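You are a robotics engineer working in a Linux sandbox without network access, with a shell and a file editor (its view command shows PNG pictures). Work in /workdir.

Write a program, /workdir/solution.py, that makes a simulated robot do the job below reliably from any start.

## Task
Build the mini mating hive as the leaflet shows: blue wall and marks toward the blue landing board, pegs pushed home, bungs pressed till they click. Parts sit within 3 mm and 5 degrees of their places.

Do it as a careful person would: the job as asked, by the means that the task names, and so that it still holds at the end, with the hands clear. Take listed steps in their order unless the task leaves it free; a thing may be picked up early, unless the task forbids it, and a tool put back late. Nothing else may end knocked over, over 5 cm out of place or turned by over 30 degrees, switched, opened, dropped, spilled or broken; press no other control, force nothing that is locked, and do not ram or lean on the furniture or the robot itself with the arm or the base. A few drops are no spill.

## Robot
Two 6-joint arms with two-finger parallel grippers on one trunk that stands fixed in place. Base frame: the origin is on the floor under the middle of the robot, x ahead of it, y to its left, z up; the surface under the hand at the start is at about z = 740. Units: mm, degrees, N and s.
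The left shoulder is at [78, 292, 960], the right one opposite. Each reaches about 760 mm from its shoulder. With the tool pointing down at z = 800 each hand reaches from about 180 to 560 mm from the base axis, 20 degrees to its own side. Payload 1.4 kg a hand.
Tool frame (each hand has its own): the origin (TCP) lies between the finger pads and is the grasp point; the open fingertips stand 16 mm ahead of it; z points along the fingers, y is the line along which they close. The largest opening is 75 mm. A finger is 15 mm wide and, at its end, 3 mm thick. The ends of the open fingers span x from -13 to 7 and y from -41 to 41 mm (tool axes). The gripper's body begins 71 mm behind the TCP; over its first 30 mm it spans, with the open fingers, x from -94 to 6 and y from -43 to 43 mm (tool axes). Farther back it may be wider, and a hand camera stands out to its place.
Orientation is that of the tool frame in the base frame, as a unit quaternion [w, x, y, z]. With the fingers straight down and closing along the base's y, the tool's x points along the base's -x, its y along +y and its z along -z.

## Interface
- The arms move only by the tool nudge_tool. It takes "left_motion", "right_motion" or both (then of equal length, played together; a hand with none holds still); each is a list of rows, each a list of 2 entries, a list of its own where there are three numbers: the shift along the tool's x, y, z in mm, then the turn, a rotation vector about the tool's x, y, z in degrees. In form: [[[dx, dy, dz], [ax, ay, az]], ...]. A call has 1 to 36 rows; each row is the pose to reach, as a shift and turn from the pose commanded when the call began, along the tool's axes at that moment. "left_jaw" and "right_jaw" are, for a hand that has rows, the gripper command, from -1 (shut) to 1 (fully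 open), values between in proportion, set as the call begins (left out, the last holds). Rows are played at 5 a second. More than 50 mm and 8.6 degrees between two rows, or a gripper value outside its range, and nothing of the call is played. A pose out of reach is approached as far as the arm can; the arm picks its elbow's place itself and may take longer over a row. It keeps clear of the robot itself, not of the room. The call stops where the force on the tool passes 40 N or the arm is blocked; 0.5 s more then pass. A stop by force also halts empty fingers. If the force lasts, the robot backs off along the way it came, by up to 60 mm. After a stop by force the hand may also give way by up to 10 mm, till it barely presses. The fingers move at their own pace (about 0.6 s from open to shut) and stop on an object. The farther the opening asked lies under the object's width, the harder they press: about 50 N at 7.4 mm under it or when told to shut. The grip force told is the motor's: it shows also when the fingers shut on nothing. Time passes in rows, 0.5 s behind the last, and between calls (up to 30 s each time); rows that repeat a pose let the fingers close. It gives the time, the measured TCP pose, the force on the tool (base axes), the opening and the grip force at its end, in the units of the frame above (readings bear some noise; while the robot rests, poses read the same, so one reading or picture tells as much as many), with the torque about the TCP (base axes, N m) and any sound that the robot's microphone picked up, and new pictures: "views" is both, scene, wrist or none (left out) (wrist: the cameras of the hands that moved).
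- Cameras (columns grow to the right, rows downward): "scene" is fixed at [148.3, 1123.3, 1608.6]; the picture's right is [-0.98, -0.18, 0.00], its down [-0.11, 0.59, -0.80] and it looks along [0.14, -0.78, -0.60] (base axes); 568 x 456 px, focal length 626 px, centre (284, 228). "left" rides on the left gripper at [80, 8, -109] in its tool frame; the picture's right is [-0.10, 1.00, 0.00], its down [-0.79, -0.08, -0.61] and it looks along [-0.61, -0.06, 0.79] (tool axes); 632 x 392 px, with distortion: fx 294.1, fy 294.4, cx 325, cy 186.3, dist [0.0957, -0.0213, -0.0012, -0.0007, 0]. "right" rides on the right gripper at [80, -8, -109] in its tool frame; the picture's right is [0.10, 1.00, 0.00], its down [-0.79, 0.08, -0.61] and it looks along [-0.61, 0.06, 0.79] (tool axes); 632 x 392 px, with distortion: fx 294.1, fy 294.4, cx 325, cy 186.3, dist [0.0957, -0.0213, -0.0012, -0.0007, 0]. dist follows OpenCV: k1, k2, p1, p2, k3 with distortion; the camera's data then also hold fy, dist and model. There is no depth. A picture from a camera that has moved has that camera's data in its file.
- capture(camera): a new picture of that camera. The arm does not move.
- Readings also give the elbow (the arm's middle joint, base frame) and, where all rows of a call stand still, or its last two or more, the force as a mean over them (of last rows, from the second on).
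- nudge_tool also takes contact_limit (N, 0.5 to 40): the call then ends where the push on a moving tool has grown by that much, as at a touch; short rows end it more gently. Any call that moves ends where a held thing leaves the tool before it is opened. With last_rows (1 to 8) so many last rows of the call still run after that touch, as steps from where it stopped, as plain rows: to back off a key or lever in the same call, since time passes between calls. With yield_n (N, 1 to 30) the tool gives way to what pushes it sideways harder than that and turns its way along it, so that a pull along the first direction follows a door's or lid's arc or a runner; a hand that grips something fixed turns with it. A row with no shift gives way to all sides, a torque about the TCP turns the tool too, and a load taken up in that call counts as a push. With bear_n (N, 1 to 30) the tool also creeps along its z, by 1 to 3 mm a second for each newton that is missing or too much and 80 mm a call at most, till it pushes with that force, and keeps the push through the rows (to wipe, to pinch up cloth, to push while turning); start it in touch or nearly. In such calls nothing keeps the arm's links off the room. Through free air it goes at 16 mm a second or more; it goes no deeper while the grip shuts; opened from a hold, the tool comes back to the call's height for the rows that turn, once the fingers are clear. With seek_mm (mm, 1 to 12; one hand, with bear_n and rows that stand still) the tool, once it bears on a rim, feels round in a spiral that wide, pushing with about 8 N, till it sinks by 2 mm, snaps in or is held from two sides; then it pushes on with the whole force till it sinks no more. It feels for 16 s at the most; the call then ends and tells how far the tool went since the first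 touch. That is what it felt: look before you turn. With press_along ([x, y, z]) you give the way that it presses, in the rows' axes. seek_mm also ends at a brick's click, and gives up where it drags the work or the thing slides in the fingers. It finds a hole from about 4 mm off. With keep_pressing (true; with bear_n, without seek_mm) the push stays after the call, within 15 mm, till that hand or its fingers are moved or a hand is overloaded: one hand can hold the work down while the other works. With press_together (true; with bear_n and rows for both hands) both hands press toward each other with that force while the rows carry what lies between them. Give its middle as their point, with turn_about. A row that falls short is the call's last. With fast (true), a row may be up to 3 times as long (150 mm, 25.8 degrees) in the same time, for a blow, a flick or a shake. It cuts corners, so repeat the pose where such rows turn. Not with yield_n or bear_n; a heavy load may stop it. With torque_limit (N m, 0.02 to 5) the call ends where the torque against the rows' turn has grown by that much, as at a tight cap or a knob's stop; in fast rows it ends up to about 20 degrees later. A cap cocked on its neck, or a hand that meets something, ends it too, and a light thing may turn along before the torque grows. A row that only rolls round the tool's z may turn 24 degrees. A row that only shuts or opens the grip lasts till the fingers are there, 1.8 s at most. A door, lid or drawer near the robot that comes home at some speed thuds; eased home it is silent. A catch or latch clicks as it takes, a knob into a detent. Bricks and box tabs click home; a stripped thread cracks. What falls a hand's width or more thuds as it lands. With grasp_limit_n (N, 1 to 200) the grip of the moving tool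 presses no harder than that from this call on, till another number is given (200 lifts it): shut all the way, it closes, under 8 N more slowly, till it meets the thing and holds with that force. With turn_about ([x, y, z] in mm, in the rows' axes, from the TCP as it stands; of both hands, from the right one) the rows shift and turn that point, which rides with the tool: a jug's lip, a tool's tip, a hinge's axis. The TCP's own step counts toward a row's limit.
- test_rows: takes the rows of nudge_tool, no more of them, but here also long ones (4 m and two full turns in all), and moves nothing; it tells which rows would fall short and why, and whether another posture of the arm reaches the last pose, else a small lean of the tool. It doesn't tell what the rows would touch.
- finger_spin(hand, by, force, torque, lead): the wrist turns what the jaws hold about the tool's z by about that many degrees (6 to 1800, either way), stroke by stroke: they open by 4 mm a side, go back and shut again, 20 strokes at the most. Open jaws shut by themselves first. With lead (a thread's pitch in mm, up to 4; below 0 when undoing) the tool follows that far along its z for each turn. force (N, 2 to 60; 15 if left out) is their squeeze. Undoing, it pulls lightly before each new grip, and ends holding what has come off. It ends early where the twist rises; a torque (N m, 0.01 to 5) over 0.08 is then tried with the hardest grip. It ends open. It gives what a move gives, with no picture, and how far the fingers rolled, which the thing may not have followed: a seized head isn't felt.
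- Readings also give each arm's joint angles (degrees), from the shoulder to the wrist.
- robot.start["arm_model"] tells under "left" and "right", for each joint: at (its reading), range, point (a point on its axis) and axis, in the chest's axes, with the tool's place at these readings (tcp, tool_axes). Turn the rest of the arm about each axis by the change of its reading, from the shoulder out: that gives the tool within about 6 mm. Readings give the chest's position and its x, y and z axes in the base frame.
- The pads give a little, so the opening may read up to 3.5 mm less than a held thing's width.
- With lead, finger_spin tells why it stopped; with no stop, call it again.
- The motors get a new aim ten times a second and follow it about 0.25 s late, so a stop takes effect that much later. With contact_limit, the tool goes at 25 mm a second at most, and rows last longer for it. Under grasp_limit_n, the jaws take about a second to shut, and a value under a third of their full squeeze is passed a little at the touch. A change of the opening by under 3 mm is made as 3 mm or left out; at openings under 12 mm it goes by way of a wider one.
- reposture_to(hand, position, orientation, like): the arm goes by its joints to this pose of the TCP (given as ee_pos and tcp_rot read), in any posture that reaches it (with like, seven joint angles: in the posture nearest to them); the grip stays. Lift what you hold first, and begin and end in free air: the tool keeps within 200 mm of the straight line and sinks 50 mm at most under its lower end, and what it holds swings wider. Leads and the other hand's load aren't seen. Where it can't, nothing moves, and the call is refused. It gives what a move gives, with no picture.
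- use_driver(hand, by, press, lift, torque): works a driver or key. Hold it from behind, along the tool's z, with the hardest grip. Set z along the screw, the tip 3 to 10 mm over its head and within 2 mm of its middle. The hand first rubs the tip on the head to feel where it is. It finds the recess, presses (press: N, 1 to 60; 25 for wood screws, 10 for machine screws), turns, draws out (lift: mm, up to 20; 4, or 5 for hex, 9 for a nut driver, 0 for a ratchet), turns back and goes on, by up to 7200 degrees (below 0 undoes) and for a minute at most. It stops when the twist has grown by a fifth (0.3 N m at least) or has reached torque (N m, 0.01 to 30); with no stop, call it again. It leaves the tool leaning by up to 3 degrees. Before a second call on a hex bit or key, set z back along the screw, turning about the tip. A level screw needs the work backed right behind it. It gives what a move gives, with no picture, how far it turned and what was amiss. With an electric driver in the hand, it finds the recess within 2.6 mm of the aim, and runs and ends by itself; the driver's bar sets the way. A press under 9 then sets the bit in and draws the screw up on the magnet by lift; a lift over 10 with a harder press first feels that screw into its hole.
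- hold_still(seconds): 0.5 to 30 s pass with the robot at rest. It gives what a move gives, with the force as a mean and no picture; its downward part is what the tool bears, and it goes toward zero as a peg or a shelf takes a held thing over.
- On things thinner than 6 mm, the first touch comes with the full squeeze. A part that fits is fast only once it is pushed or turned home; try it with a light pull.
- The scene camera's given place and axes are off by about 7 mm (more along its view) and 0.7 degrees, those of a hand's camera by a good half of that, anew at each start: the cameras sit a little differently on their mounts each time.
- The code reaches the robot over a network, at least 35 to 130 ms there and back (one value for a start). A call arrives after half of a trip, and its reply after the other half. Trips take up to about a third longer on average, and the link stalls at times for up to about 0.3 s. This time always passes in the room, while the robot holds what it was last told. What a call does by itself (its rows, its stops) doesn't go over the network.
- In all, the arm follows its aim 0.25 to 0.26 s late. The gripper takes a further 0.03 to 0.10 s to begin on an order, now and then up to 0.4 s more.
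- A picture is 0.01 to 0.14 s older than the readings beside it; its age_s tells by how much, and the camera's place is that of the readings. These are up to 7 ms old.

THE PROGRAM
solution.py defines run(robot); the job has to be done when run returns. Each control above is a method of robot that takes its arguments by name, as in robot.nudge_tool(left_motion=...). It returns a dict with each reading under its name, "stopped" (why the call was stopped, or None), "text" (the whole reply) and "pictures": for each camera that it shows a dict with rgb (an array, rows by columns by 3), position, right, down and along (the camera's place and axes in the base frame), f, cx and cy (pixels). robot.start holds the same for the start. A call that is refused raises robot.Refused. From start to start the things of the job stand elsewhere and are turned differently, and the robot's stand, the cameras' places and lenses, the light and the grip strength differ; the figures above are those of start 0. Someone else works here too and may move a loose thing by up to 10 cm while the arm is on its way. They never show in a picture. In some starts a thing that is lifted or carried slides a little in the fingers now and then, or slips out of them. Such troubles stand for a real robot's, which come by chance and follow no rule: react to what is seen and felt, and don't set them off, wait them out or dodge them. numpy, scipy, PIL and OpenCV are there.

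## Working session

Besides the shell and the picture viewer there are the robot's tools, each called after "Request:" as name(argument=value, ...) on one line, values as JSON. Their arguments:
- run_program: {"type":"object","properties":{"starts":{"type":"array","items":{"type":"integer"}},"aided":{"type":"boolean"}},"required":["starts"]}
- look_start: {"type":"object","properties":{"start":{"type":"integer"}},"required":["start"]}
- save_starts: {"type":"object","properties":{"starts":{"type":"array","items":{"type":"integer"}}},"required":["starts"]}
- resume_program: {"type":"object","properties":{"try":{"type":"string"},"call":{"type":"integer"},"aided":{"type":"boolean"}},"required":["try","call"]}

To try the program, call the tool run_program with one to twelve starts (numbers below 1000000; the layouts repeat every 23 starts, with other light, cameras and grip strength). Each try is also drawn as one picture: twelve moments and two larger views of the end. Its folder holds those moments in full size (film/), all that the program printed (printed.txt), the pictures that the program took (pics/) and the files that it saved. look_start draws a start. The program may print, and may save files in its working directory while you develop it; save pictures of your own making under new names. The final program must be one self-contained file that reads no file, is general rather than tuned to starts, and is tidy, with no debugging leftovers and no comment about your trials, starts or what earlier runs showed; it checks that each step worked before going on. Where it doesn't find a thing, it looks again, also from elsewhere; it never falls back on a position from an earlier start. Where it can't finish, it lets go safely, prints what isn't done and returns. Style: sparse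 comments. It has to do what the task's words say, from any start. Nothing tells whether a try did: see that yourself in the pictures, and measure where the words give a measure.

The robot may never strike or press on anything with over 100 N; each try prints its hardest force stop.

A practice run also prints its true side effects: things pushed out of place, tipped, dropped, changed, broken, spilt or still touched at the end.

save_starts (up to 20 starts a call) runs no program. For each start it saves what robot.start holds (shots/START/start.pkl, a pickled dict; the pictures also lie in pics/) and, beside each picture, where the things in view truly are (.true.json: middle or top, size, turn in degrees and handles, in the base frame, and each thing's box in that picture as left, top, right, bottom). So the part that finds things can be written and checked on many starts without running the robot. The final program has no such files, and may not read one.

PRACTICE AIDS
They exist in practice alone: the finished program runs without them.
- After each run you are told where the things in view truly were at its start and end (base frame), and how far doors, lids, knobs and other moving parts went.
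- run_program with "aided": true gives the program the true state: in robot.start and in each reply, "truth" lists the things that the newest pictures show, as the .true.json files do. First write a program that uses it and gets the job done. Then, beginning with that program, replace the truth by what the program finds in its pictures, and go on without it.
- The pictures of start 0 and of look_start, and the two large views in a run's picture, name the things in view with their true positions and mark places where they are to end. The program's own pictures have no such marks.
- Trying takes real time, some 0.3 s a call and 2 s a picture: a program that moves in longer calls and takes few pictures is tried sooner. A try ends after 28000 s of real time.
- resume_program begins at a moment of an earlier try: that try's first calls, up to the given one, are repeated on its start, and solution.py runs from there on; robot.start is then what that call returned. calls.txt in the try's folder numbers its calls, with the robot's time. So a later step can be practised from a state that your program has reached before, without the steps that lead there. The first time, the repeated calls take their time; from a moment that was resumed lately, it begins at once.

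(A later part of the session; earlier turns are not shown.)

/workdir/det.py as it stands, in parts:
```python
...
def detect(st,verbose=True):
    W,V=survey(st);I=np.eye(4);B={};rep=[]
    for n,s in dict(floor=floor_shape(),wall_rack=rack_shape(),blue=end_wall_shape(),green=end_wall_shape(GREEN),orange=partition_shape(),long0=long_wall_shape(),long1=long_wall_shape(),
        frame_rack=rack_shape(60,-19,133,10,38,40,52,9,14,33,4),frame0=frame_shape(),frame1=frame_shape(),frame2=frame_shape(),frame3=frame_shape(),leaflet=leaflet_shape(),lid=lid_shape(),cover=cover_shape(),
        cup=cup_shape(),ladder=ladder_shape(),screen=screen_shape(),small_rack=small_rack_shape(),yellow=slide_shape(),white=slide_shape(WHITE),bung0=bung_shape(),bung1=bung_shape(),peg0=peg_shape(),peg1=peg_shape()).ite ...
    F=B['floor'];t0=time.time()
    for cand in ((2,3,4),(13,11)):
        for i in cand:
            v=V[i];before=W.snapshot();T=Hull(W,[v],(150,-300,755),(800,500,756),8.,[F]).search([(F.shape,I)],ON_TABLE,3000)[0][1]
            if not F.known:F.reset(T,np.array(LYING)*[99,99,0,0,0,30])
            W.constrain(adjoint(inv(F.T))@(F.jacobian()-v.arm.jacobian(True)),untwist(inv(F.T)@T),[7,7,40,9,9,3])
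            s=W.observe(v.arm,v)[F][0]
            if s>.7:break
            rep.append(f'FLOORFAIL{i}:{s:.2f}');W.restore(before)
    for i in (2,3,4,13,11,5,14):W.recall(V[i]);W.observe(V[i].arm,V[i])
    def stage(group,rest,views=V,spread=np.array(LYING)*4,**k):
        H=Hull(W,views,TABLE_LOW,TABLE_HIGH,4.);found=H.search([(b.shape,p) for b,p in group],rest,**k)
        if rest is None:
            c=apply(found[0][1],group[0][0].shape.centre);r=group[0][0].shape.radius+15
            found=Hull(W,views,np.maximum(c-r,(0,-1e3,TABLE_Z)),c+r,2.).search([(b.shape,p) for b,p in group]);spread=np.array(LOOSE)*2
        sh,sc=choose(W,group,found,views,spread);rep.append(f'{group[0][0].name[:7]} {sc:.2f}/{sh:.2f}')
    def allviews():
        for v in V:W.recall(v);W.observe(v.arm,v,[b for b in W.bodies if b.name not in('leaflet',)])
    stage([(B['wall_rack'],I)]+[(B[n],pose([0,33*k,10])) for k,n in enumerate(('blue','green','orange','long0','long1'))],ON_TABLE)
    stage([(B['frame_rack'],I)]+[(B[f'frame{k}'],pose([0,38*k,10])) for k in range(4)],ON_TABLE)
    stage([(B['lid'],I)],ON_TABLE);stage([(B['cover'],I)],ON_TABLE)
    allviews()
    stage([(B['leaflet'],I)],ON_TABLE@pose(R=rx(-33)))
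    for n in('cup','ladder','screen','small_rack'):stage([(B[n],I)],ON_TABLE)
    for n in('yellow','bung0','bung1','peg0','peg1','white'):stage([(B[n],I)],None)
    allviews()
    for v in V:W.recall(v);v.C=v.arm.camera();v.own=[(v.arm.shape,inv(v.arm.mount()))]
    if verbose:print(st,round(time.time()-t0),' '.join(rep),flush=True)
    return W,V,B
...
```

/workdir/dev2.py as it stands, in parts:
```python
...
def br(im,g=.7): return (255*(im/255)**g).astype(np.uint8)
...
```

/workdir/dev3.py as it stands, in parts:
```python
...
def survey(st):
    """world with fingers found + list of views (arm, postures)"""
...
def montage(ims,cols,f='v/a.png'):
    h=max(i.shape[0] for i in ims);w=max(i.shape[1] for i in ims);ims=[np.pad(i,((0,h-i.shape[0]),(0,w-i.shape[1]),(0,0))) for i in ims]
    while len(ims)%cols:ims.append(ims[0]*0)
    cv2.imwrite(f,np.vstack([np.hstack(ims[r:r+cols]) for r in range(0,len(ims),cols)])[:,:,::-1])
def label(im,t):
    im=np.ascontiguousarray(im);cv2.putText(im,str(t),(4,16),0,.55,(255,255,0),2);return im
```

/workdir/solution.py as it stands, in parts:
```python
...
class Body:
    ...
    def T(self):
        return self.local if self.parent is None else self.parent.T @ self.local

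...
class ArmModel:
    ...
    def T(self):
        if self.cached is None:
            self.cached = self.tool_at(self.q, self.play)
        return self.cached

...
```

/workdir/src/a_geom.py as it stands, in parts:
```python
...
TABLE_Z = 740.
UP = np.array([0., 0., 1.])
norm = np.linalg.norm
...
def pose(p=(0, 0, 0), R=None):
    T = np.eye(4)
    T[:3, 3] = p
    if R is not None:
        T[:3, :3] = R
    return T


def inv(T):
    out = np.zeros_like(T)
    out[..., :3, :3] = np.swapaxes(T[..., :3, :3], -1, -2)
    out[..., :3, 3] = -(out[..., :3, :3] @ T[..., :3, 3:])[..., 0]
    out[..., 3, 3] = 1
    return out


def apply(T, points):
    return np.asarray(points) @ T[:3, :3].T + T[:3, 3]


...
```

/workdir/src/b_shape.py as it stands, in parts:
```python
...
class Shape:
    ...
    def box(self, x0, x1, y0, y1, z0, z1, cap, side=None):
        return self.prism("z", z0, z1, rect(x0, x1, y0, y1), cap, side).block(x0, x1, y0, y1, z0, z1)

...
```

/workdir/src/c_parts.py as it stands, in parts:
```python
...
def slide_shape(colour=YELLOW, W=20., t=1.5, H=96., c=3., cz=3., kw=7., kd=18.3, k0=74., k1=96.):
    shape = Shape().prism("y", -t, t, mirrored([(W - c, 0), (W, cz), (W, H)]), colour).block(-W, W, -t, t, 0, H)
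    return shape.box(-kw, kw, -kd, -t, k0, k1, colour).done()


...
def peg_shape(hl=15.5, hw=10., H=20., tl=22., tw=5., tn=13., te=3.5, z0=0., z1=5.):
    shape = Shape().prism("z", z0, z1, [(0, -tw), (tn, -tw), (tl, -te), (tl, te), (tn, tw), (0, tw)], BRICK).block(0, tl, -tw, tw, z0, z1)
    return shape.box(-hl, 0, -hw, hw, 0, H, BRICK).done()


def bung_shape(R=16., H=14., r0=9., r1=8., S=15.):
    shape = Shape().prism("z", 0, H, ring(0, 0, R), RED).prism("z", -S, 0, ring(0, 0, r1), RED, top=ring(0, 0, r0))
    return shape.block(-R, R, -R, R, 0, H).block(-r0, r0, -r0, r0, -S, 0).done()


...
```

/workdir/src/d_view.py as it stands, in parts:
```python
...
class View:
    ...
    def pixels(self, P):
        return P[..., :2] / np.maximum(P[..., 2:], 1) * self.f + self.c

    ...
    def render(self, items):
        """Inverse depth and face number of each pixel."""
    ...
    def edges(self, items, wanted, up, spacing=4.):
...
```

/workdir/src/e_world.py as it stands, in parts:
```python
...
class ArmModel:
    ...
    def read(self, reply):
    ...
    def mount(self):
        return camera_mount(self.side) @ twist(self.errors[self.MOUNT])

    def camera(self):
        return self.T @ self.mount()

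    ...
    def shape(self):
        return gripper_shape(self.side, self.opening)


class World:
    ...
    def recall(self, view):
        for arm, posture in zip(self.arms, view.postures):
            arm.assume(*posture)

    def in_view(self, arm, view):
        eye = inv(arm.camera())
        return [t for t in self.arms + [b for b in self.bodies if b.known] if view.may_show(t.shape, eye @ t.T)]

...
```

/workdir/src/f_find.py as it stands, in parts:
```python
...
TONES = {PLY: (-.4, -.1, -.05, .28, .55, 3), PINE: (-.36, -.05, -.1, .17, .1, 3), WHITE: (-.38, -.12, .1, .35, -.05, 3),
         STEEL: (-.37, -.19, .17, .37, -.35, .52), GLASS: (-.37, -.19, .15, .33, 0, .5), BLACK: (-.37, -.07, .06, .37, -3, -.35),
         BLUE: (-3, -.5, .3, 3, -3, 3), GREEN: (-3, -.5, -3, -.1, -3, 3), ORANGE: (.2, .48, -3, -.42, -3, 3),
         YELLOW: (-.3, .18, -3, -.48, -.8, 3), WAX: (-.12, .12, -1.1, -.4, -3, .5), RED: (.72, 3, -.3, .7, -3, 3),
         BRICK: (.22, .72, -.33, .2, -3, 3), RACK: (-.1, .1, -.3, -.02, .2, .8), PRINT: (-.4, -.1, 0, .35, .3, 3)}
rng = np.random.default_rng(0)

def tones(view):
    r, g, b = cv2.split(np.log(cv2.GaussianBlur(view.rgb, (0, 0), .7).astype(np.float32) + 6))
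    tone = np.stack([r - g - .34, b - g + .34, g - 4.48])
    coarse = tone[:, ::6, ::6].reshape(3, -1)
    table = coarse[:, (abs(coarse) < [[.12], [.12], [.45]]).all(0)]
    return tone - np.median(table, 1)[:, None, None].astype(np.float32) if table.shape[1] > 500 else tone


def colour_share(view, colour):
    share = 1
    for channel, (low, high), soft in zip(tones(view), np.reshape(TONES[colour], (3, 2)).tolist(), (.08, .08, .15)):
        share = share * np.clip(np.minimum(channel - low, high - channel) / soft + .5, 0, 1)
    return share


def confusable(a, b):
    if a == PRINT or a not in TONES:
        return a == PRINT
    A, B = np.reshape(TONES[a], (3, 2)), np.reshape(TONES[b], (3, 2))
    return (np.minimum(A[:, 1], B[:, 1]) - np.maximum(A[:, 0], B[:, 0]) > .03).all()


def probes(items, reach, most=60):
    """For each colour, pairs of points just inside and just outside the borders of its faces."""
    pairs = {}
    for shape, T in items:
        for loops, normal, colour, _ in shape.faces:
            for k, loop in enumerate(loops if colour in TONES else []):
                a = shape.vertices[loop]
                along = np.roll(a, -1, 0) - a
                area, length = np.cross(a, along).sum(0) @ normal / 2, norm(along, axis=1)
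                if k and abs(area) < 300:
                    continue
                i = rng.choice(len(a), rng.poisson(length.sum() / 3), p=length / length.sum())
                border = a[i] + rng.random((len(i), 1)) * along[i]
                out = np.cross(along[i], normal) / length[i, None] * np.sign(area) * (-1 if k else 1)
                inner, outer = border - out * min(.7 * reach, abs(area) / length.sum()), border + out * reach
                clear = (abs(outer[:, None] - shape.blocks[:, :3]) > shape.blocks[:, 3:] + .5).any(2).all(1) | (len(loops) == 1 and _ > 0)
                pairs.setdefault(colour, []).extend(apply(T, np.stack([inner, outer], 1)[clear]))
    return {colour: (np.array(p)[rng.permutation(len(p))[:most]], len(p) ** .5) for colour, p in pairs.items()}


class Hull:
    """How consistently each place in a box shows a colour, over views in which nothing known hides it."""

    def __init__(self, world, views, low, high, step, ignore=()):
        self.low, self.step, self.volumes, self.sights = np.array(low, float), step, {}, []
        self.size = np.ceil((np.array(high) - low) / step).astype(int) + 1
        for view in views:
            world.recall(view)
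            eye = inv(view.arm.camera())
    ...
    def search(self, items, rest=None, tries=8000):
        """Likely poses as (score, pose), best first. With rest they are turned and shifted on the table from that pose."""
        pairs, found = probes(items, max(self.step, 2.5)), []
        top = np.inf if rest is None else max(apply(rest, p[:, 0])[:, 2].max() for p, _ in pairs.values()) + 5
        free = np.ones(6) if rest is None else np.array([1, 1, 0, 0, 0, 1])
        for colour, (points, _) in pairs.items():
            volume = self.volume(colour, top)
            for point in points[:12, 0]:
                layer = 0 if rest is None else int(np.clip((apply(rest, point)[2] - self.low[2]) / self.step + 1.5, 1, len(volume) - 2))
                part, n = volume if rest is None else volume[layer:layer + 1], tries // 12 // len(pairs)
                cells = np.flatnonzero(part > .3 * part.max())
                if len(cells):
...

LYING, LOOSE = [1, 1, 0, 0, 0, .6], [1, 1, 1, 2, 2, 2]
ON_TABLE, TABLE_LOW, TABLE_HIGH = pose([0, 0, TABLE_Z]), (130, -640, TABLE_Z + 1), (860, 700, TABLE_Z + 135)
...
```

View /workdir/v/a.png

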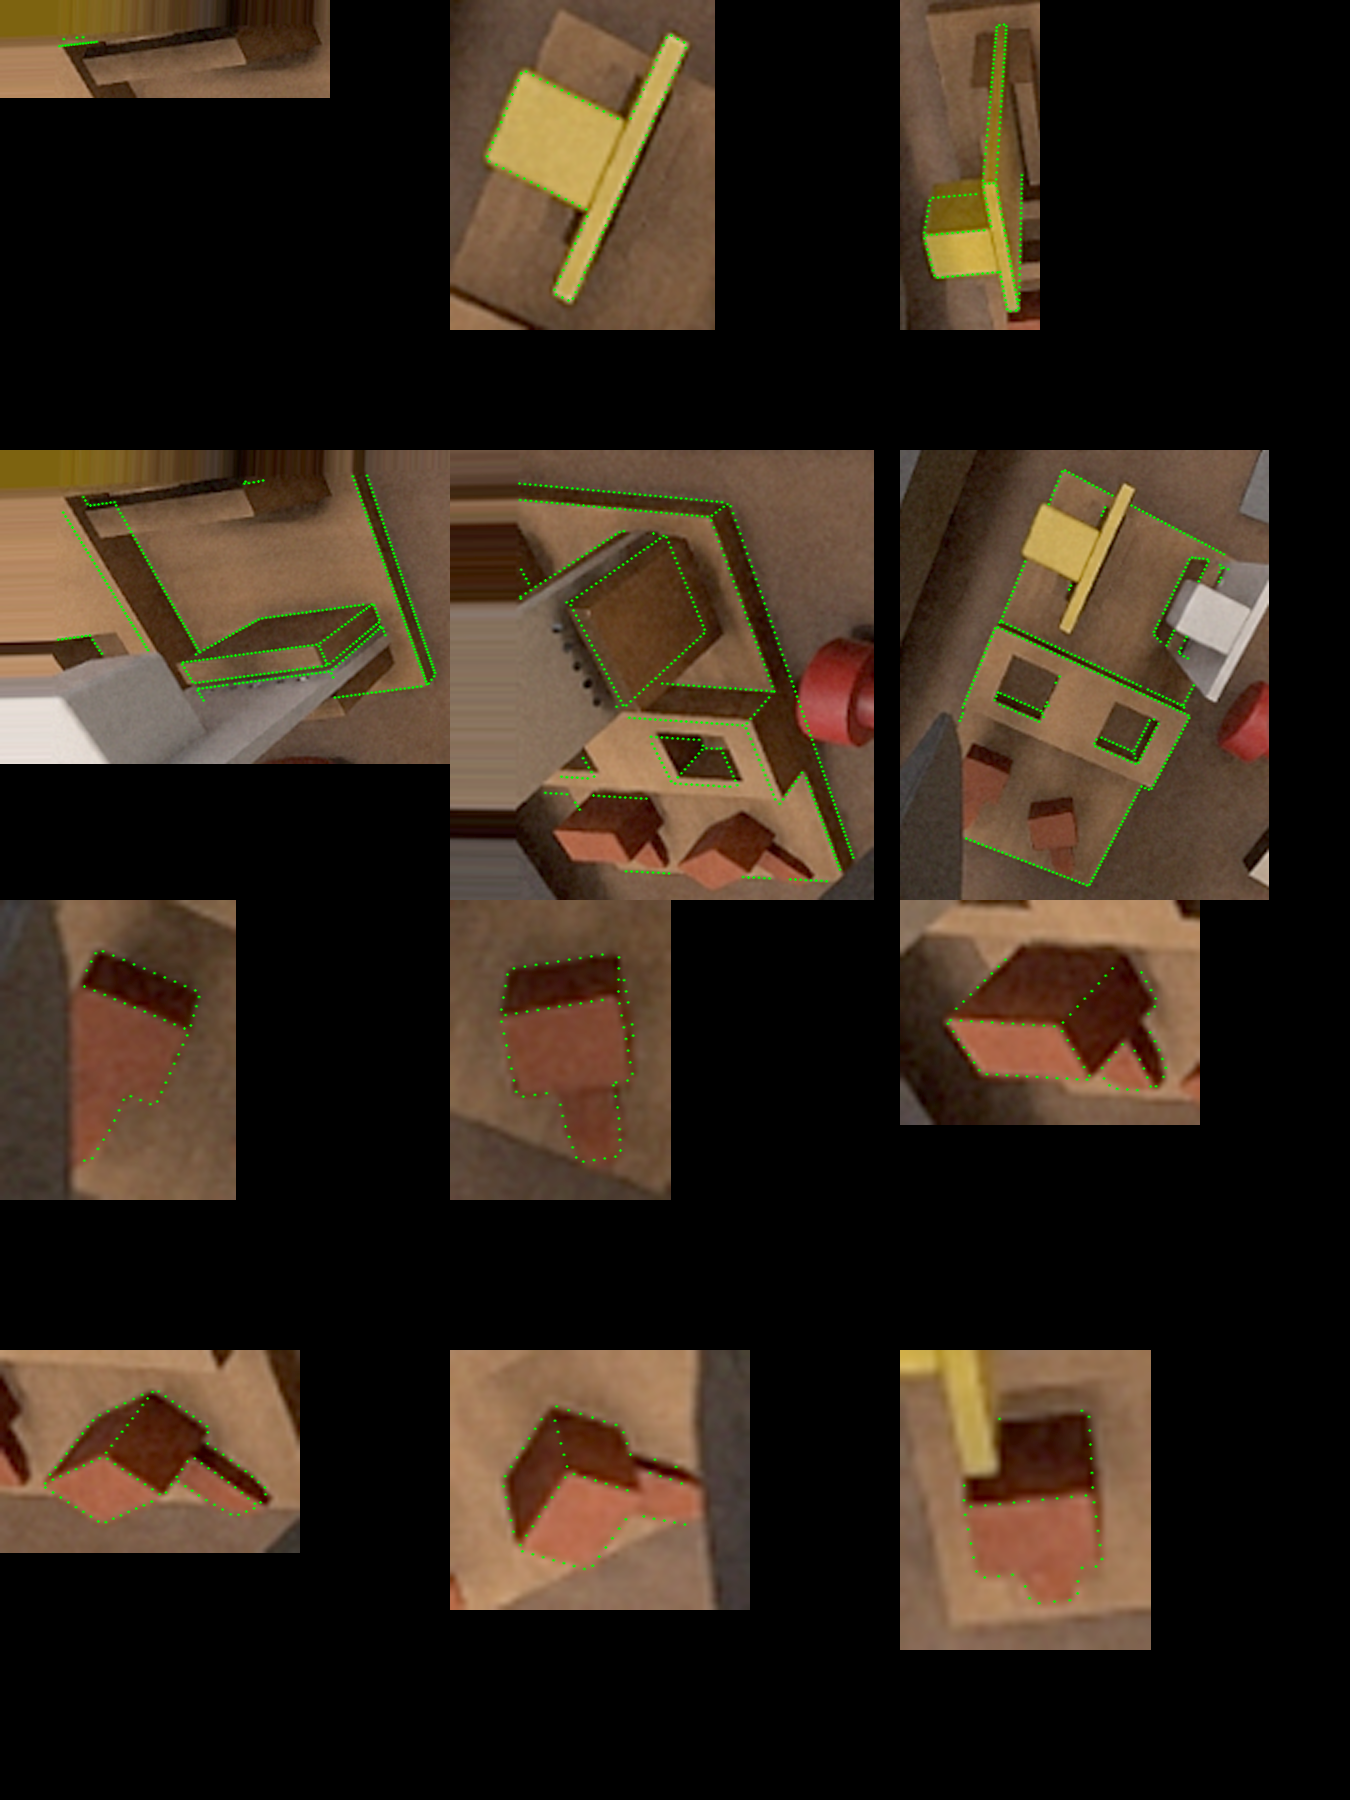

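```bash
cd /workdir; rm -f v/a.png; sed -i 's/len(p) \*\* .5) for colour, p in pairs.items()}/len(p) ** .5) for colour, p in pairs.items() if p}/' src/f_find.py
cat > cat.py <<'E'
import sys,cv2,numpy as np
cv2.imwrite('v/a.png',np.vstack([cv2.imread(f'v/o{s}.png') for s in sys.argv[1:]]))
E
python3 det.py 0 & python3 det.py 15; wait; python3 cat.py 0 15
```

```text
Traceback (most recent call last):
  File "/workdir/det.py", line 49, in <module>
    W,V,B=detect(st);save(st,W,V,B);cv2.imwrite(f'v/o{st}.png',label(ortho(W,V,B),st)[:,:,::-1])
          ~~~~~~^^^^
  File "/workdir/det.py", line 31, in detect
    for n in('yellow','bung0','bung1','peg0','peg1','white'):stage([(B[n],I)],None)
                                                             ~~~~~^^^^^^^^^^^^^^^^^
  File "/workdir/det.py", line 18, in stage
    H=Hull(W,views,TABLE_LOW,TABLE_HIGH,4.);found=H.search([(b.shape,p) for b,p in group],rest,**k)
                                                  ~~~~~~~~^^^^^^^^^^^^^^^^^^^^^^^^^^^^^^^^^^^^^^^^^
  File "f_find", line 107, in search
  File "f_find", line 70, in volume
OverflowError: cannot convert float infinity to integer
Traceback (most recent call last):
  File "/workdir/det.py", line 49, in <module>
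    W,V,B=detect(st);save(st,W,V,B);cv2.imwrite(f'v/o{st}.png',label(ortho(W,V,B),st)[:,:,::-1])
          ~~~~~~^^^^
  File "/workdir/det.py", line 31, in detect
    for n in('yellow','bung0','bung1','peg0','peg1','white'):stage([(B[n],I)],None)
                                                             ~~~~~^^^^^^^^^^^^^^^^^
  File "/workdir/det.py", line 18, in stage
    H=Hull(W,views,TABLE_LOW,TABLE_HIGH,4.);found=H.search([(b.shape,p) for b,p in group],rest,**k)
                                                  ~~~~~~~~^^^^^^^^^^^^^^^^^^^^^^^^^^^^^^^^^^^^^^^^^
  File "f_find", line 107, in search
  File "f_find", line 70, in volume
OverflowError: cannot convert float infinity to integer
[ WARN:0@0.008] global loadsave.cpp:275 findDecoder imread_('v/o0.png'): can't open/read file: check file path/integrity
[ WARN:0@0.008] global loadsave.cpp:275 findDecoder imread_('v/o15.png'): can't open/read file: check file path/integrity
Traceback (most recent call last):
  File "/workdir/cat.py", line 2, in <module>
    cv2.imwrite('v/a.png',np.vstack([cv2.imread(f'v/o{s}.png') for s in sys.argv[1:]]))
    ~~~~~~~~~~~^^^^^^^^^^^^^^^^^^^^^^^^^^^^^^^^^^^^^^^^^^^^^^^^^^^^^^^^^^^^^^^^^^^^^^^^
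cv2.error: OpenCV(4.12.0) :-1: error: (-5:Bad argument) in function 'imwrite'
> Overload resolution failed:
>  - img data type = object is not supported
>  - Expected Ptr<cv::UMat> for argument 'img'
```

```bash
cd /workdir; sed -i 's/top = np.inf if rest is None/top = 1e4 if rest is None/' src/f_find.py
(python3 det.py 0 & python3 det.py 15; wait) 2>&1 | tail -8; python3 cat.py 0 15 2>&1 | tail -1
```

```text
0 33 wall_ra 0.12/0.72 frame_r 0.22/0.74 lid 0.68/0.84 cover 0.48/0.93 leaflet 0.36/0.50 cup 0.53/0.51 ladder 0.42/0.70 screen 0.51/0.87 small_r 0.23/0.51 yellow 0.29/0.38 bung0 0.39/0.86 bung1 0.32/0.37 peg0 0.43/0.72 peg1 0.36/0.12 white 0.47/0.20
15 33 wall_ra 0.17/0.77 frame_r 0.22/0.82 lid 0.65/0.83 cover 0.47/0.91 leaflet 0.35/0.61 cup 0.54/0.66 ladder 0.45/0.70 screen 0.63/0.89 small_r 0.31/0.58 yellow 0.25/0.37 bung0 0.47/0.71 bung1 0.30/0.33 peg0 0.54/0.49 peg1 0.42/0.38 white 0.42/0.01
```

View /workdir/v/a.png

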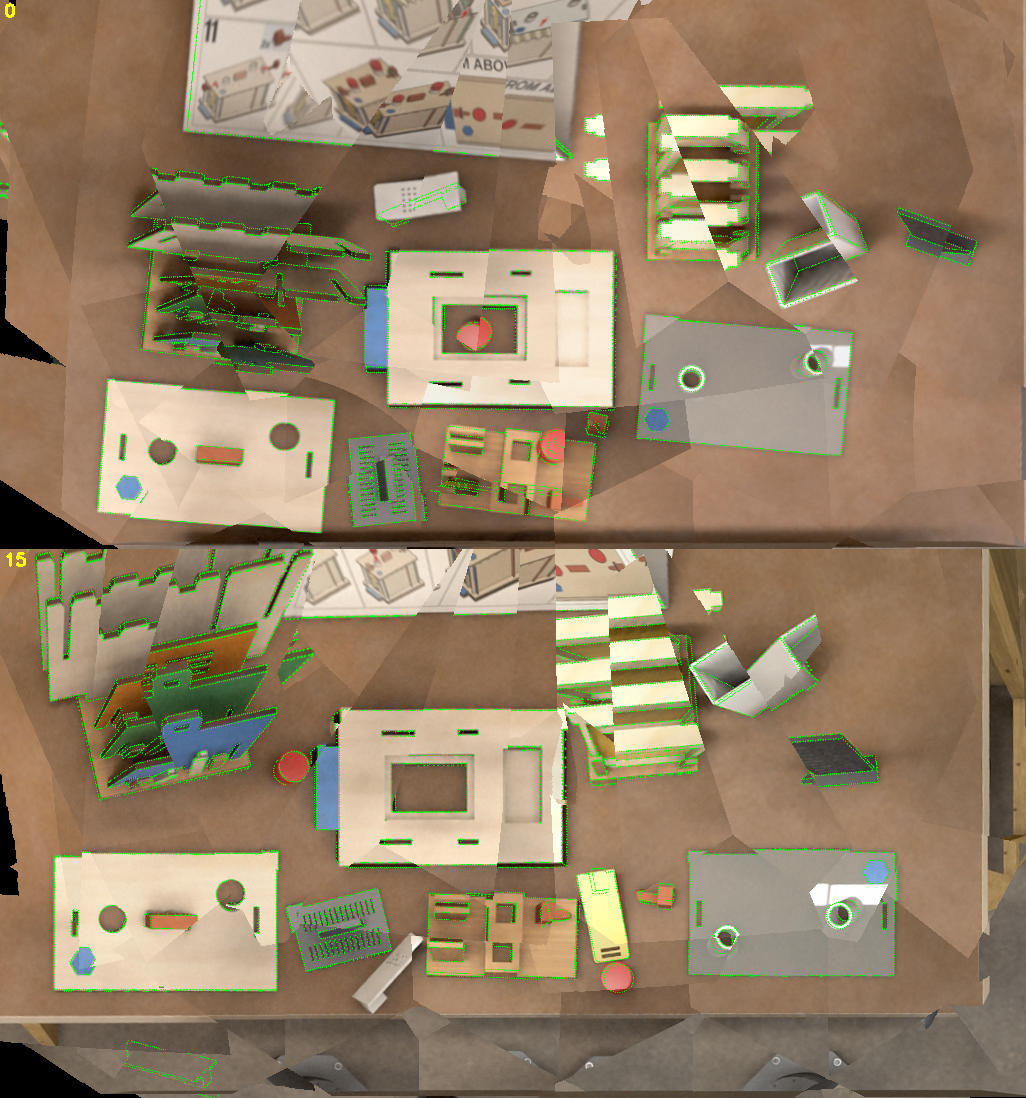

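```bash
cd /workdir; python3 - <<'E'
s=open('src/f_find.py').read()
old=s[s.index("class Hull:"):s.index("LYING, LOOSE")]
new='''def surface_points(shape, count):
    """Points spread over the faces of a shape, with their normals."""
    corners, normals = [], []
    for loops, normal, _, _ in shape.faces:
        loop = shape.vertices[loops[0]]
        corners += [(loop.mean(0), loop[i - 1], loop[i]) for i in range(len(loop))]
        normals += [normal] * len(loop)
    corners = np.array(corners)
    area = np.cumsum(norm(np.cross(corners[:, 1] - corners[:, 0], corners[:, 2] - corners[:, 0]), axis=1))
    k = np.searchsorted(area, (np.arange(count) + .5) / count * area[-1])
    points, normals = (rng.dirichlet([1, 1, 1], count)[..., None] * corners[k]).sum(1), np.array(normals)[k]
    bare = (abs((points + .5 * normals)[:, None] - shape.blocks[:, :3]) > shape.blocks[:, 3:] * .8 + shape.blocks[:, 3:].min(1)[:, None] * .2).any(2).all(1)
    return points, normals


def evolve(Ts, scores, judge, centre, radius, free, finest):
    """Improves the best of these poses by trial; gives (score, pose), best first."""
    for keep, spread in zip((240, 160, 110, 80, 60, 45, 35, 30, 30, 30), np.geomspace(.25 * radius + 4 * finest, finest, 10)):
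        Ts = np.repeat(Ts[np.argsort(-scores)[:keep]], 12, 0)
        change = rng.normal(size=(len(Ts), 6)) * free * spread * (np.arange(len(Ts)) % 12 > 0)[:, None] * rng.random((len(Ts), 1))
        R = Rotation.from_rotvec(change[:, 3:] / radius).as_matrix() @ Ts[:, :3, :3]
        Ts[:, :3, 3] += change[:, :3] + (Ts[:, :3, :3] - R) @ centre
        Ts[:, :3, :3] = R
        scores = judge(Ts).reshape(-1, 12)
        Ts, scores = Ts[np.arange(len(scores)) * 12 + scores.argmax(1)], scores.max(1)
    return [(scores[k], Ts[k]) for k in np.argsort(-scores)]


def moved_points(Ts, points):
    return ((Ts[:, :3].reshape(-1, 4).astype(np.float32)) @ np.c_[points, np.ones(len(points))].T.astype(np.float32)).reshape(len(Ts), 3, -1)


class Finder:
    """Looks for things in a set of views, leaving out what known things hide or explain."""

    def __init__(self, world, views, ignore=()):
        self.sights = []
        for view in views:
            world.recall(view)
            eye = inv(view.arm.camera())
            items = [(t.shape, eye @ t.T) for t in world.in_view(view.arm, view) if t not in ignore]
            depth, face = view.render(items)
            free = 1 / (cv2.dilate(np.where(view.valid & ~view.behind_hand, depth, 1), np.ones((3, 3))) + 1e-4)
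            self.sights.append((view, eye, free, face.astype(np.int16), [f[2] for shape, _ in items for f in shape.faces]))

    def evidence(self, sight, colour):
        """For each pixel: how well it shows the colour, and up to what distance that tells something."""
        view, _, free, face, colours = sight
        known = {c: confusable(c, colour) for c in set(colours)}
        unclear = cv2.dilate(np.array([known[c] for c in colours] + [0], np.uint8)[face], np.ones((5, 5)))
        return cv2.merge([colour_share(view, colour), np.where(unclear, -1, free).astype(np.float32)])

    def volume(self, colour, low, size, step):
        """How consistently each cell of a box shows the colour."""
        nx, ny, nz = size.tolist()
        total, weight = np.full((nz, ny, nx), .03, np.float32), np.full((nz, ny, nx), .4, np.float32)
        for sight in self.sights:
            view, eye, image = sight[0], sight[1], self.evidence(sight, colour)
            K = np.array([[view.f, 0, view.c[0]], [0, view.f, view.c[1]], [0, 0, 1]])
            across = (np.arange(nx) * eye[2, 0] + np.arange(ny)[:, None] * eye[2, 1]).astype(np.float32) * step
            for k in range(nz):
                corner = apply(eye, low + k * step * UP)
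                share, free = cv2.split(cv2.warpPerspective(image, K @ np.c_[eye[:3, :2] * step, corner], (nx, ny),
                                                            flags=cv2.WARP_INVERSE_MAP | cv2.INTER_NEAREST))
                distance = across + np.float32(corner[2] + step / 2)
                w = ((distance < free) & (distance > 50)) * (1e5 / (distance * distance + 3e4))
                total[k] += w * share
                weight[k] += w
        return np.pad(total / weight, 1)

    def search(self, items, low, high, rest=None, step=4.):
        """Likely poses in a box. With rest they are that pose, turned and shifted over the table."""
        pairs, low, free = probes(items, step), np.array(low, float), np.ones(6) if rest is None else np.array([1, 1, 0, 0, 0, 1])
        volumes, starts = {}, []
        for colour, (points, _) in pairs.items():
            top = high[2] if rest is None else min(apply(rest, points[:, 0])[:, 2].max() + step, high[2])
            volume = volumes[colour] = self.volume(colour, low, np.ceil((np.r_[high[:2], max(top, low[2])] - low) / step).astype(int) + 1, step)
            for point in points[:12, 0]:
                layer = 0 if rest is None else int(np.clip((apply(rest, point)[2] - low[2]) / step + 1.5, 1, len(volume) - 2))
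                part, n = volume if rest is None else volume[layer:layer + 1], 700 // len(pairs)
                cells = np.flatnonzero(part >= .3 * part.max())
                chance = part.ravel()[cells].astype(float) ** 3
                places = low + step * (np.transpose(np.unravel_index(rng.choice(cells, n, p=chance / chance.sum()), part.shape))[:, ::-1] - 1)
                Ts = np.tile(np.eye(4) if rest is None else rest, (n, 1, 1))
                Ts[:, :3, :3] = Rotation.from_quat(rng.normal(size=(n, 4)) * np.r_[free[3:], 1]).as_matrix() @ Ts[:, :3, :3]
                Ts[:, :3, 3] += (places - Ts[:, :3, :3] @ point - Ts[:, :3, 3]) * free[:3]
                starts.append(Ts)

        def judge(Ts):
            total, to_cells = 0, pose(1.5 - low / step, np.eye(3) / step) @ Ts
            for colour, (points, weight) in pairs.items():
                x, y, z = np.moveaxis(moved_points(to_cells, points.reshape(-1, 3)).astype(np.int32), 1, 0)
                values = volumes[colour].ravel()[np.ravel_multi_index((z, y, x), volumes[colour].shape, mode="clip")]
                total = total + weight * (values[:, ::2].mean(1) - (.6 if rest is not None else .8) * values[:, 1::2].mean(1))
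            return total / sum(weight for _, weight in pairs.values())

        Ts, points = np.concatenate(starts), np.vstack([p[:, 0] for p, _ in pairs.values()])
        return evolve(Ts, judge(Ts), judge, points.mean(0), norm(points.std(0)), free, step / 4)

    def orient(self, shape, place):
        """Likely poses of a part of one colour near a place, by how well it fills its outline in the views."""
        points, normals = surface_points(shape, 120)
        centre, colour, used = points.mean(0), shape.faces[0][2], []
        for sight in self.sights:
            view, eye, free = sight[:3]
            around = apply(eye, place + rng.normal(size=(40, 3)) * shape.radius / 3)
            shown = np.mean((cv2.remap(free, *view.pixels(around)[None].astype(np.float32).transpose(2, 0, 1), 0)[0] > around[:, 2] - shape.radius) & (around[:, 2] > 50))
            used.append(shown / norm(around[0]))
        used = [(self.sights[k], self.evidence(self.sights[k], colour)) for k in np.argsort(used)[::-1][:6] if used[k]]

        def judge(Ts):
            total = np.zeros(len(Ts))
            for (view, eye, *_), image in used:
                seen = eye @ Ts
                x, y, z = np.moveaxis(moved_points(seen, points), 1, 0)
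                toward = inv(seen)[:, :3, 3] - centre
                facing = np.maximum((toward / norm(toward, axis=1)[:, None]).astype(np.float32) @ normals.T.astype(np.float32), 0)
                scale = np.float32(view.f) / np.maximum(z, 20)
                share, free = cv2.split(cv2.remap(image, x * scale + np.float32(view.c[0]), y * scale + np.float32(view.c[1]), cv2.INTER_LINEAR))
                total += (facing * (2 * share - .8) * (z < free + 3)).mean(1)
            sunk = np.maximum(TABLE_Z - 1 - moved_points(Ts, points)[:, 2].min(1), 0)
            return total * 4 / max(len(used), 1) - .04 * sunk

        Ts = np.tile(np.eye(4), (2500, 1, 1))
        Ts[:, :3, :3] = Rotation.random(len(Ts), rng).as_matrix()
        Ts[:, :3, 3] = place - Ts[:, :3, :3] @ centre + rng.normal(size=(len(Ts), 3)) * shape.radius / 12
        return evolve(Ts, judge(Ts), judge, centre, norm(points.std(0)), np.ones(6), .5)


'''
s=s.replace(old,new)
s=s.replace('''    bare = (abs((points + .5 * normals)[:, None] - shape.blocks[:, :3]) > shape.blocks[:, 3:] * .8 + shape.blocks[:, 3:].min(1)[:, None] * .2).any(2).all(1)
''','')
s=s.replace('''def tones(view):
    r, g, b = cv2.split(np.log(cv2.GaussianBlur(view.rgb, (0, 0), .7).astype(np.float32) + 6))
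    tone = np.stack([r - g - .34, b - g + .34, g - 4.48])
    coarse = tone[:, ::6, ::6].reshape(3, -1)
    table = coarse[:, (abs(coarse) < [[.12], [.12], [.45]]).all(0)]
    return tone - np.median(table, 1)[:, None, None].astype(np.float32) if table.shape[1] > 500 else tone


def colour_share(view, colour):
    share = 1
    for channel, (low, high), soft in zip(tones(view), np.reshape(TONES[colour], (3, 2)).tolist(), (.08, .08, .15)):
        share = share * np.clip(np.minimum(channel - low, high - channel) / soft + .5, 0, 1)
    return share
''','''@functools.lru_cache(24)
def tones(view):
    """The three channels, in hundredths and with 128 for the table."""
    r, g, b = cv2.split(np.log(cv2.GaussianBlur(view.rgb, (0, 0), .7).astype(np.float32) + 6))
    tone = np.stack([r - g - .34, b - g + .34, g - 4.48])
    coarse = tone[:, ::6, ::6].reshape(3, -1)
    table = coarse[:, (abs(coarse) < [[.12], [.12], [.45]]).all(0)]
    middle = np.median(table, 1)[:, None, None] if table.shape[1] > 500 else 0
    return np.clip((tone - middle) * 100 + 128.5, 0, 255).astype(np.uint8)


def colour_share(view, colour):
    share, values = 1, (np.arange(256) - 128) / 100
    for channel, (low, high), soft in zip(tones(view), np.reshape(TONES[colour], (3, 2)), (.08, .08, .15)):
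        share = share * cv2.LUT(channel, np.clip(np.minimum(values - low, high - values) / soft + .5, 0, 1).astype(np.float32))
    return share
''')
open('src/f_find.py','w').write(s)
s=open('det.py').read()
s=s.replace("Hull(W,[v],(150,-300,755),(800,500,756),8.,[F]).search([(F.shape,I)],ON_TABLE,3000)[0][1]","Finder(W,[v],[F]).search([(F.shape,I)],(150,-300,755),(800,500,755),ON_TABLE,8.)[0][1]")
old=s[s.index("        H=Hull(W,views"):s.index("        sh,sc=choose")]
s=s.replace(old,'''        H=Finder(W,views);found=H.search([(b.shape,p) for b,p in group],LOW,HIGH,rest)
        if rest is None:
            sh=group[0][0].shape;found=H.orient(sh,apply(found[0][1],surface_points(sh,200)[0].mean(0)));spread=np.array(LOOSE)*1.5
''')
s=s.replace("    def stage(","    LOW,HIGH=np.array(TABLE_LOW,float),np.array(TABLE_HIGH,float);LOW[0]=F.T[0,3]-275\n    def stage(")
s=s.replace("    for n in('cup','ladder'","    HIGH[2]-=30\n    for n in('cup','ladder'")
open('det.py','w').write(s)
E
(python3 det.py 0 & python3 det.py 15; wait) 2>&1 | tail -8; python3 cat.py 0 15 2>&1 | tail -1
```

```text
15 26 wall_ra 0.18/0.77 frame_r 0.25/0.82 lid 0.70/0.83 cover 0.52/0.91 leaflet 0.32/0.61 cup 0.55/0.64 ladder 0.49/0.69 screen 0.62/0.89 small_r 0.31/0.31 yellow 0.39/0.26 bung0 1.15/0.44 bung1 0.18/0.25 peg0 1.05/0.84 peg1 0.48/0.34 white 0.23/0.39
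0 27 FLOORFAIL2:0.50 wall_ra 0.10/0.76 frame_r 0.23/0.74 lid 0.71/0.85 cover 0.47/0.93 leaflet 0.30/0.54 cup 0.56/0.47 ladder 0.47/0.70 screen 0.46/0.86 small_r 0.20/0.46 yellow 0.30/0.74 bung0 0.94/0.48 bung1 0.43/0.25 peg0 0.90/0.66 peg1 0.65/0.44 white 1.50/0.56
```

```bash
cd /workdir; cat >> dev3.py <<'E'
def crops(V,Cs,shape,T,n=3,size=150,others=()):
    c=apply(T,shape.centre);R=[]
    for v,C in zip(V,Cs):
        P=apply(inv(C),c);uv=v.pixels(P)
        if P[2]<40 or not(15<uv[0]<v.w-15 and 15<uv[1]<300):continue
        own=[(v.arm.shape,inv(v.arm.mount()))]
        if v.render(own)[1][int(uv[1]),int(uv[0])]<0:R.append((norm(P),v,C,uv,P[2],own))
    ims=[]
    for _,v,C,uv,z,own in sorted(R,key=lambda r:r[0])[:n]:
        r=(shape.radius+8)*v.f/z;s=size/(2*r);M=np.array([[s,0,size/2-s*uv[0]],[0,s,size/2-s*uv[1]]]);im=br(cv2.warpAffine(v.rgb,M,(size,size),flags=cv2.INTER_CUBIC))
        for p in v.edges([(shape,inv(C)@T)]+own+[(a,inv(C)@b) for a,b in others],[0],C[2,:3],max(1.2,5/s))[0].uv:cv2.circle(im,tuple(np.round((M@np.r_[p,1])*16).astype(int)),10,(0,255,0),-1,cv2.LINE_AA,4)
        ims.append(im)
    return np.hstack(ims+[np.zeros((size,size,3),np.uint8)]*(n-len(ims)))
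E
cat > small.py <<'E'
exec(open('dev3.py').read())
ims=[];n=int(sys.argv[1]);size=int(sys.argv[2])
for st in map(int,sys.argv[4:]):
    W,V=survey(st);Cs,T,er=pickle.load(open(f'v/det{st}.pkl','rb'))
    for a,e in zip(W.arms,er):a.errors=e
    for k,s in dict(yellow=slide_shape(),white=slide_shape(WHITE),bung0=bung_shape(),bung1=bung_shape(),peg0=peg_shape(),peg1=peg_shape()).items():ims.append(label(crops(V,Cs,s,T[k],n,size),f'{st}{k[0]}'))
montage(ims,int(sys.argv[3]))
E
rm -f v/a.png; python3 small.py 4 170 2 0 15
```

```text
(no output)
```

View /workdir/v/a.png

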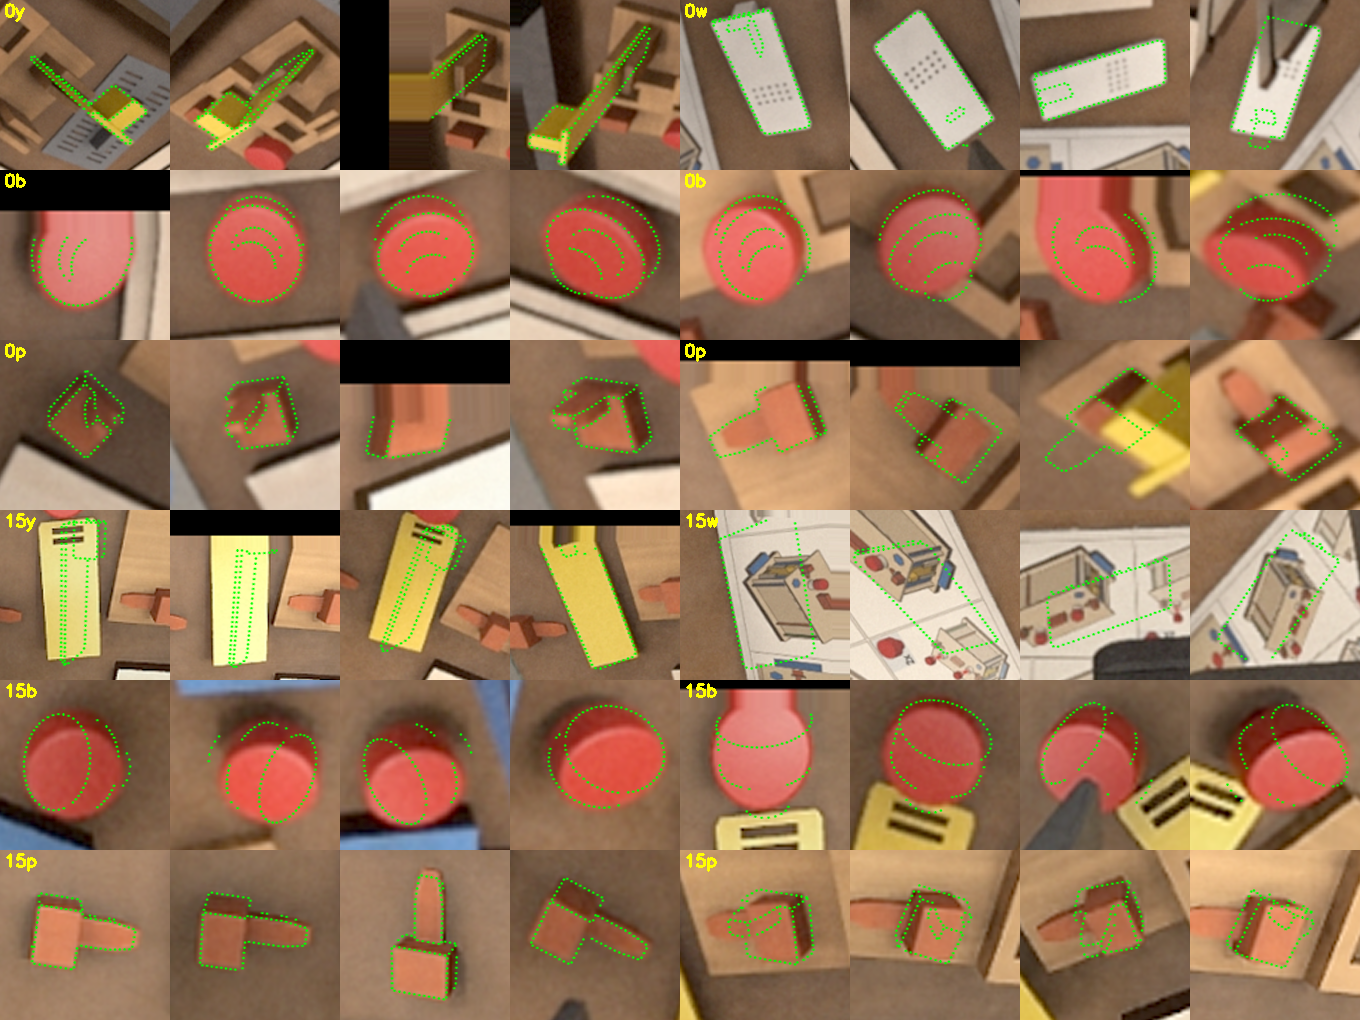

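```bash
cd /workdir; cat > /tmp/a.py <<'E'
exec(open('dev3.py').read())
im=np.zeros((620,1400,3),np.uint8)
for st in (0,15):
    W,V=survey(st);Cs,T,er=pickle.load(open(f'v/det{st}.pkl','rb'))
    for k in ('yellow','bung0','bung1','peg0','peg1'):
        c=apply(T[k],[0,0,48] if k=='yellow' else [-5,0,8] if k[0]=='p' else [0,0,3])
        for v,C in zip(V,Cs):
            P=apply(inv(C),c);uv=v.pixels(P).astype(int);r=int(22*294/P[2])
            if P[2]<40 or not(r<uv[0]<v.w-r and r+8<uv[1]<300):continue
            t=(tones(v)[:,uv[1]-r:uv[1]+r,uv[0]-r:uv[0]+r].reshape(3,-1).T-128.+np.random.rand(4*r*r,3))/100;rgb=br(v.rgb[uv[1]-r:uv[1]+r,uv[0]-r:uv[0]+r]).reshape(-1,3)
            for (u,w,b),c3 in list(zip(t,rgb))[::2]:
                for x,y in((int(200+u*380),int(190-w*330)),(int(900+u*380),int(300-b*220))):
                    if 0<=y<619:im[y:y+2,x:x+2]=c3
for u in np.arange(-.4,1.21,.2):
    for x0 in(200,900):cv2.line(im,(int(x0+u*380),0),(int(x0+u*380),620),(70,70,70));cv2.putText(im,f'{u:.1f}',(int(x0+u*380),612),0,.45,(255,255,255))
for w in np.arange(-1.2,1.3,.2):
    cv2.line(im,(0,int(190-w*330)),(690,int(190-w*330)),(70,70,70));cv2.putText(im,f'{w:.1f}',(0,int(190-w*330)),0,.45,(255,255,255));cv2.putText(im,f'{w:.1f}',(700,int(300-w*220)),0,.45,(255,255,255))
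montage([im],1)
E
rm -f v/a.png; python3 /tmp/a.py
```

```text
(no output)
```

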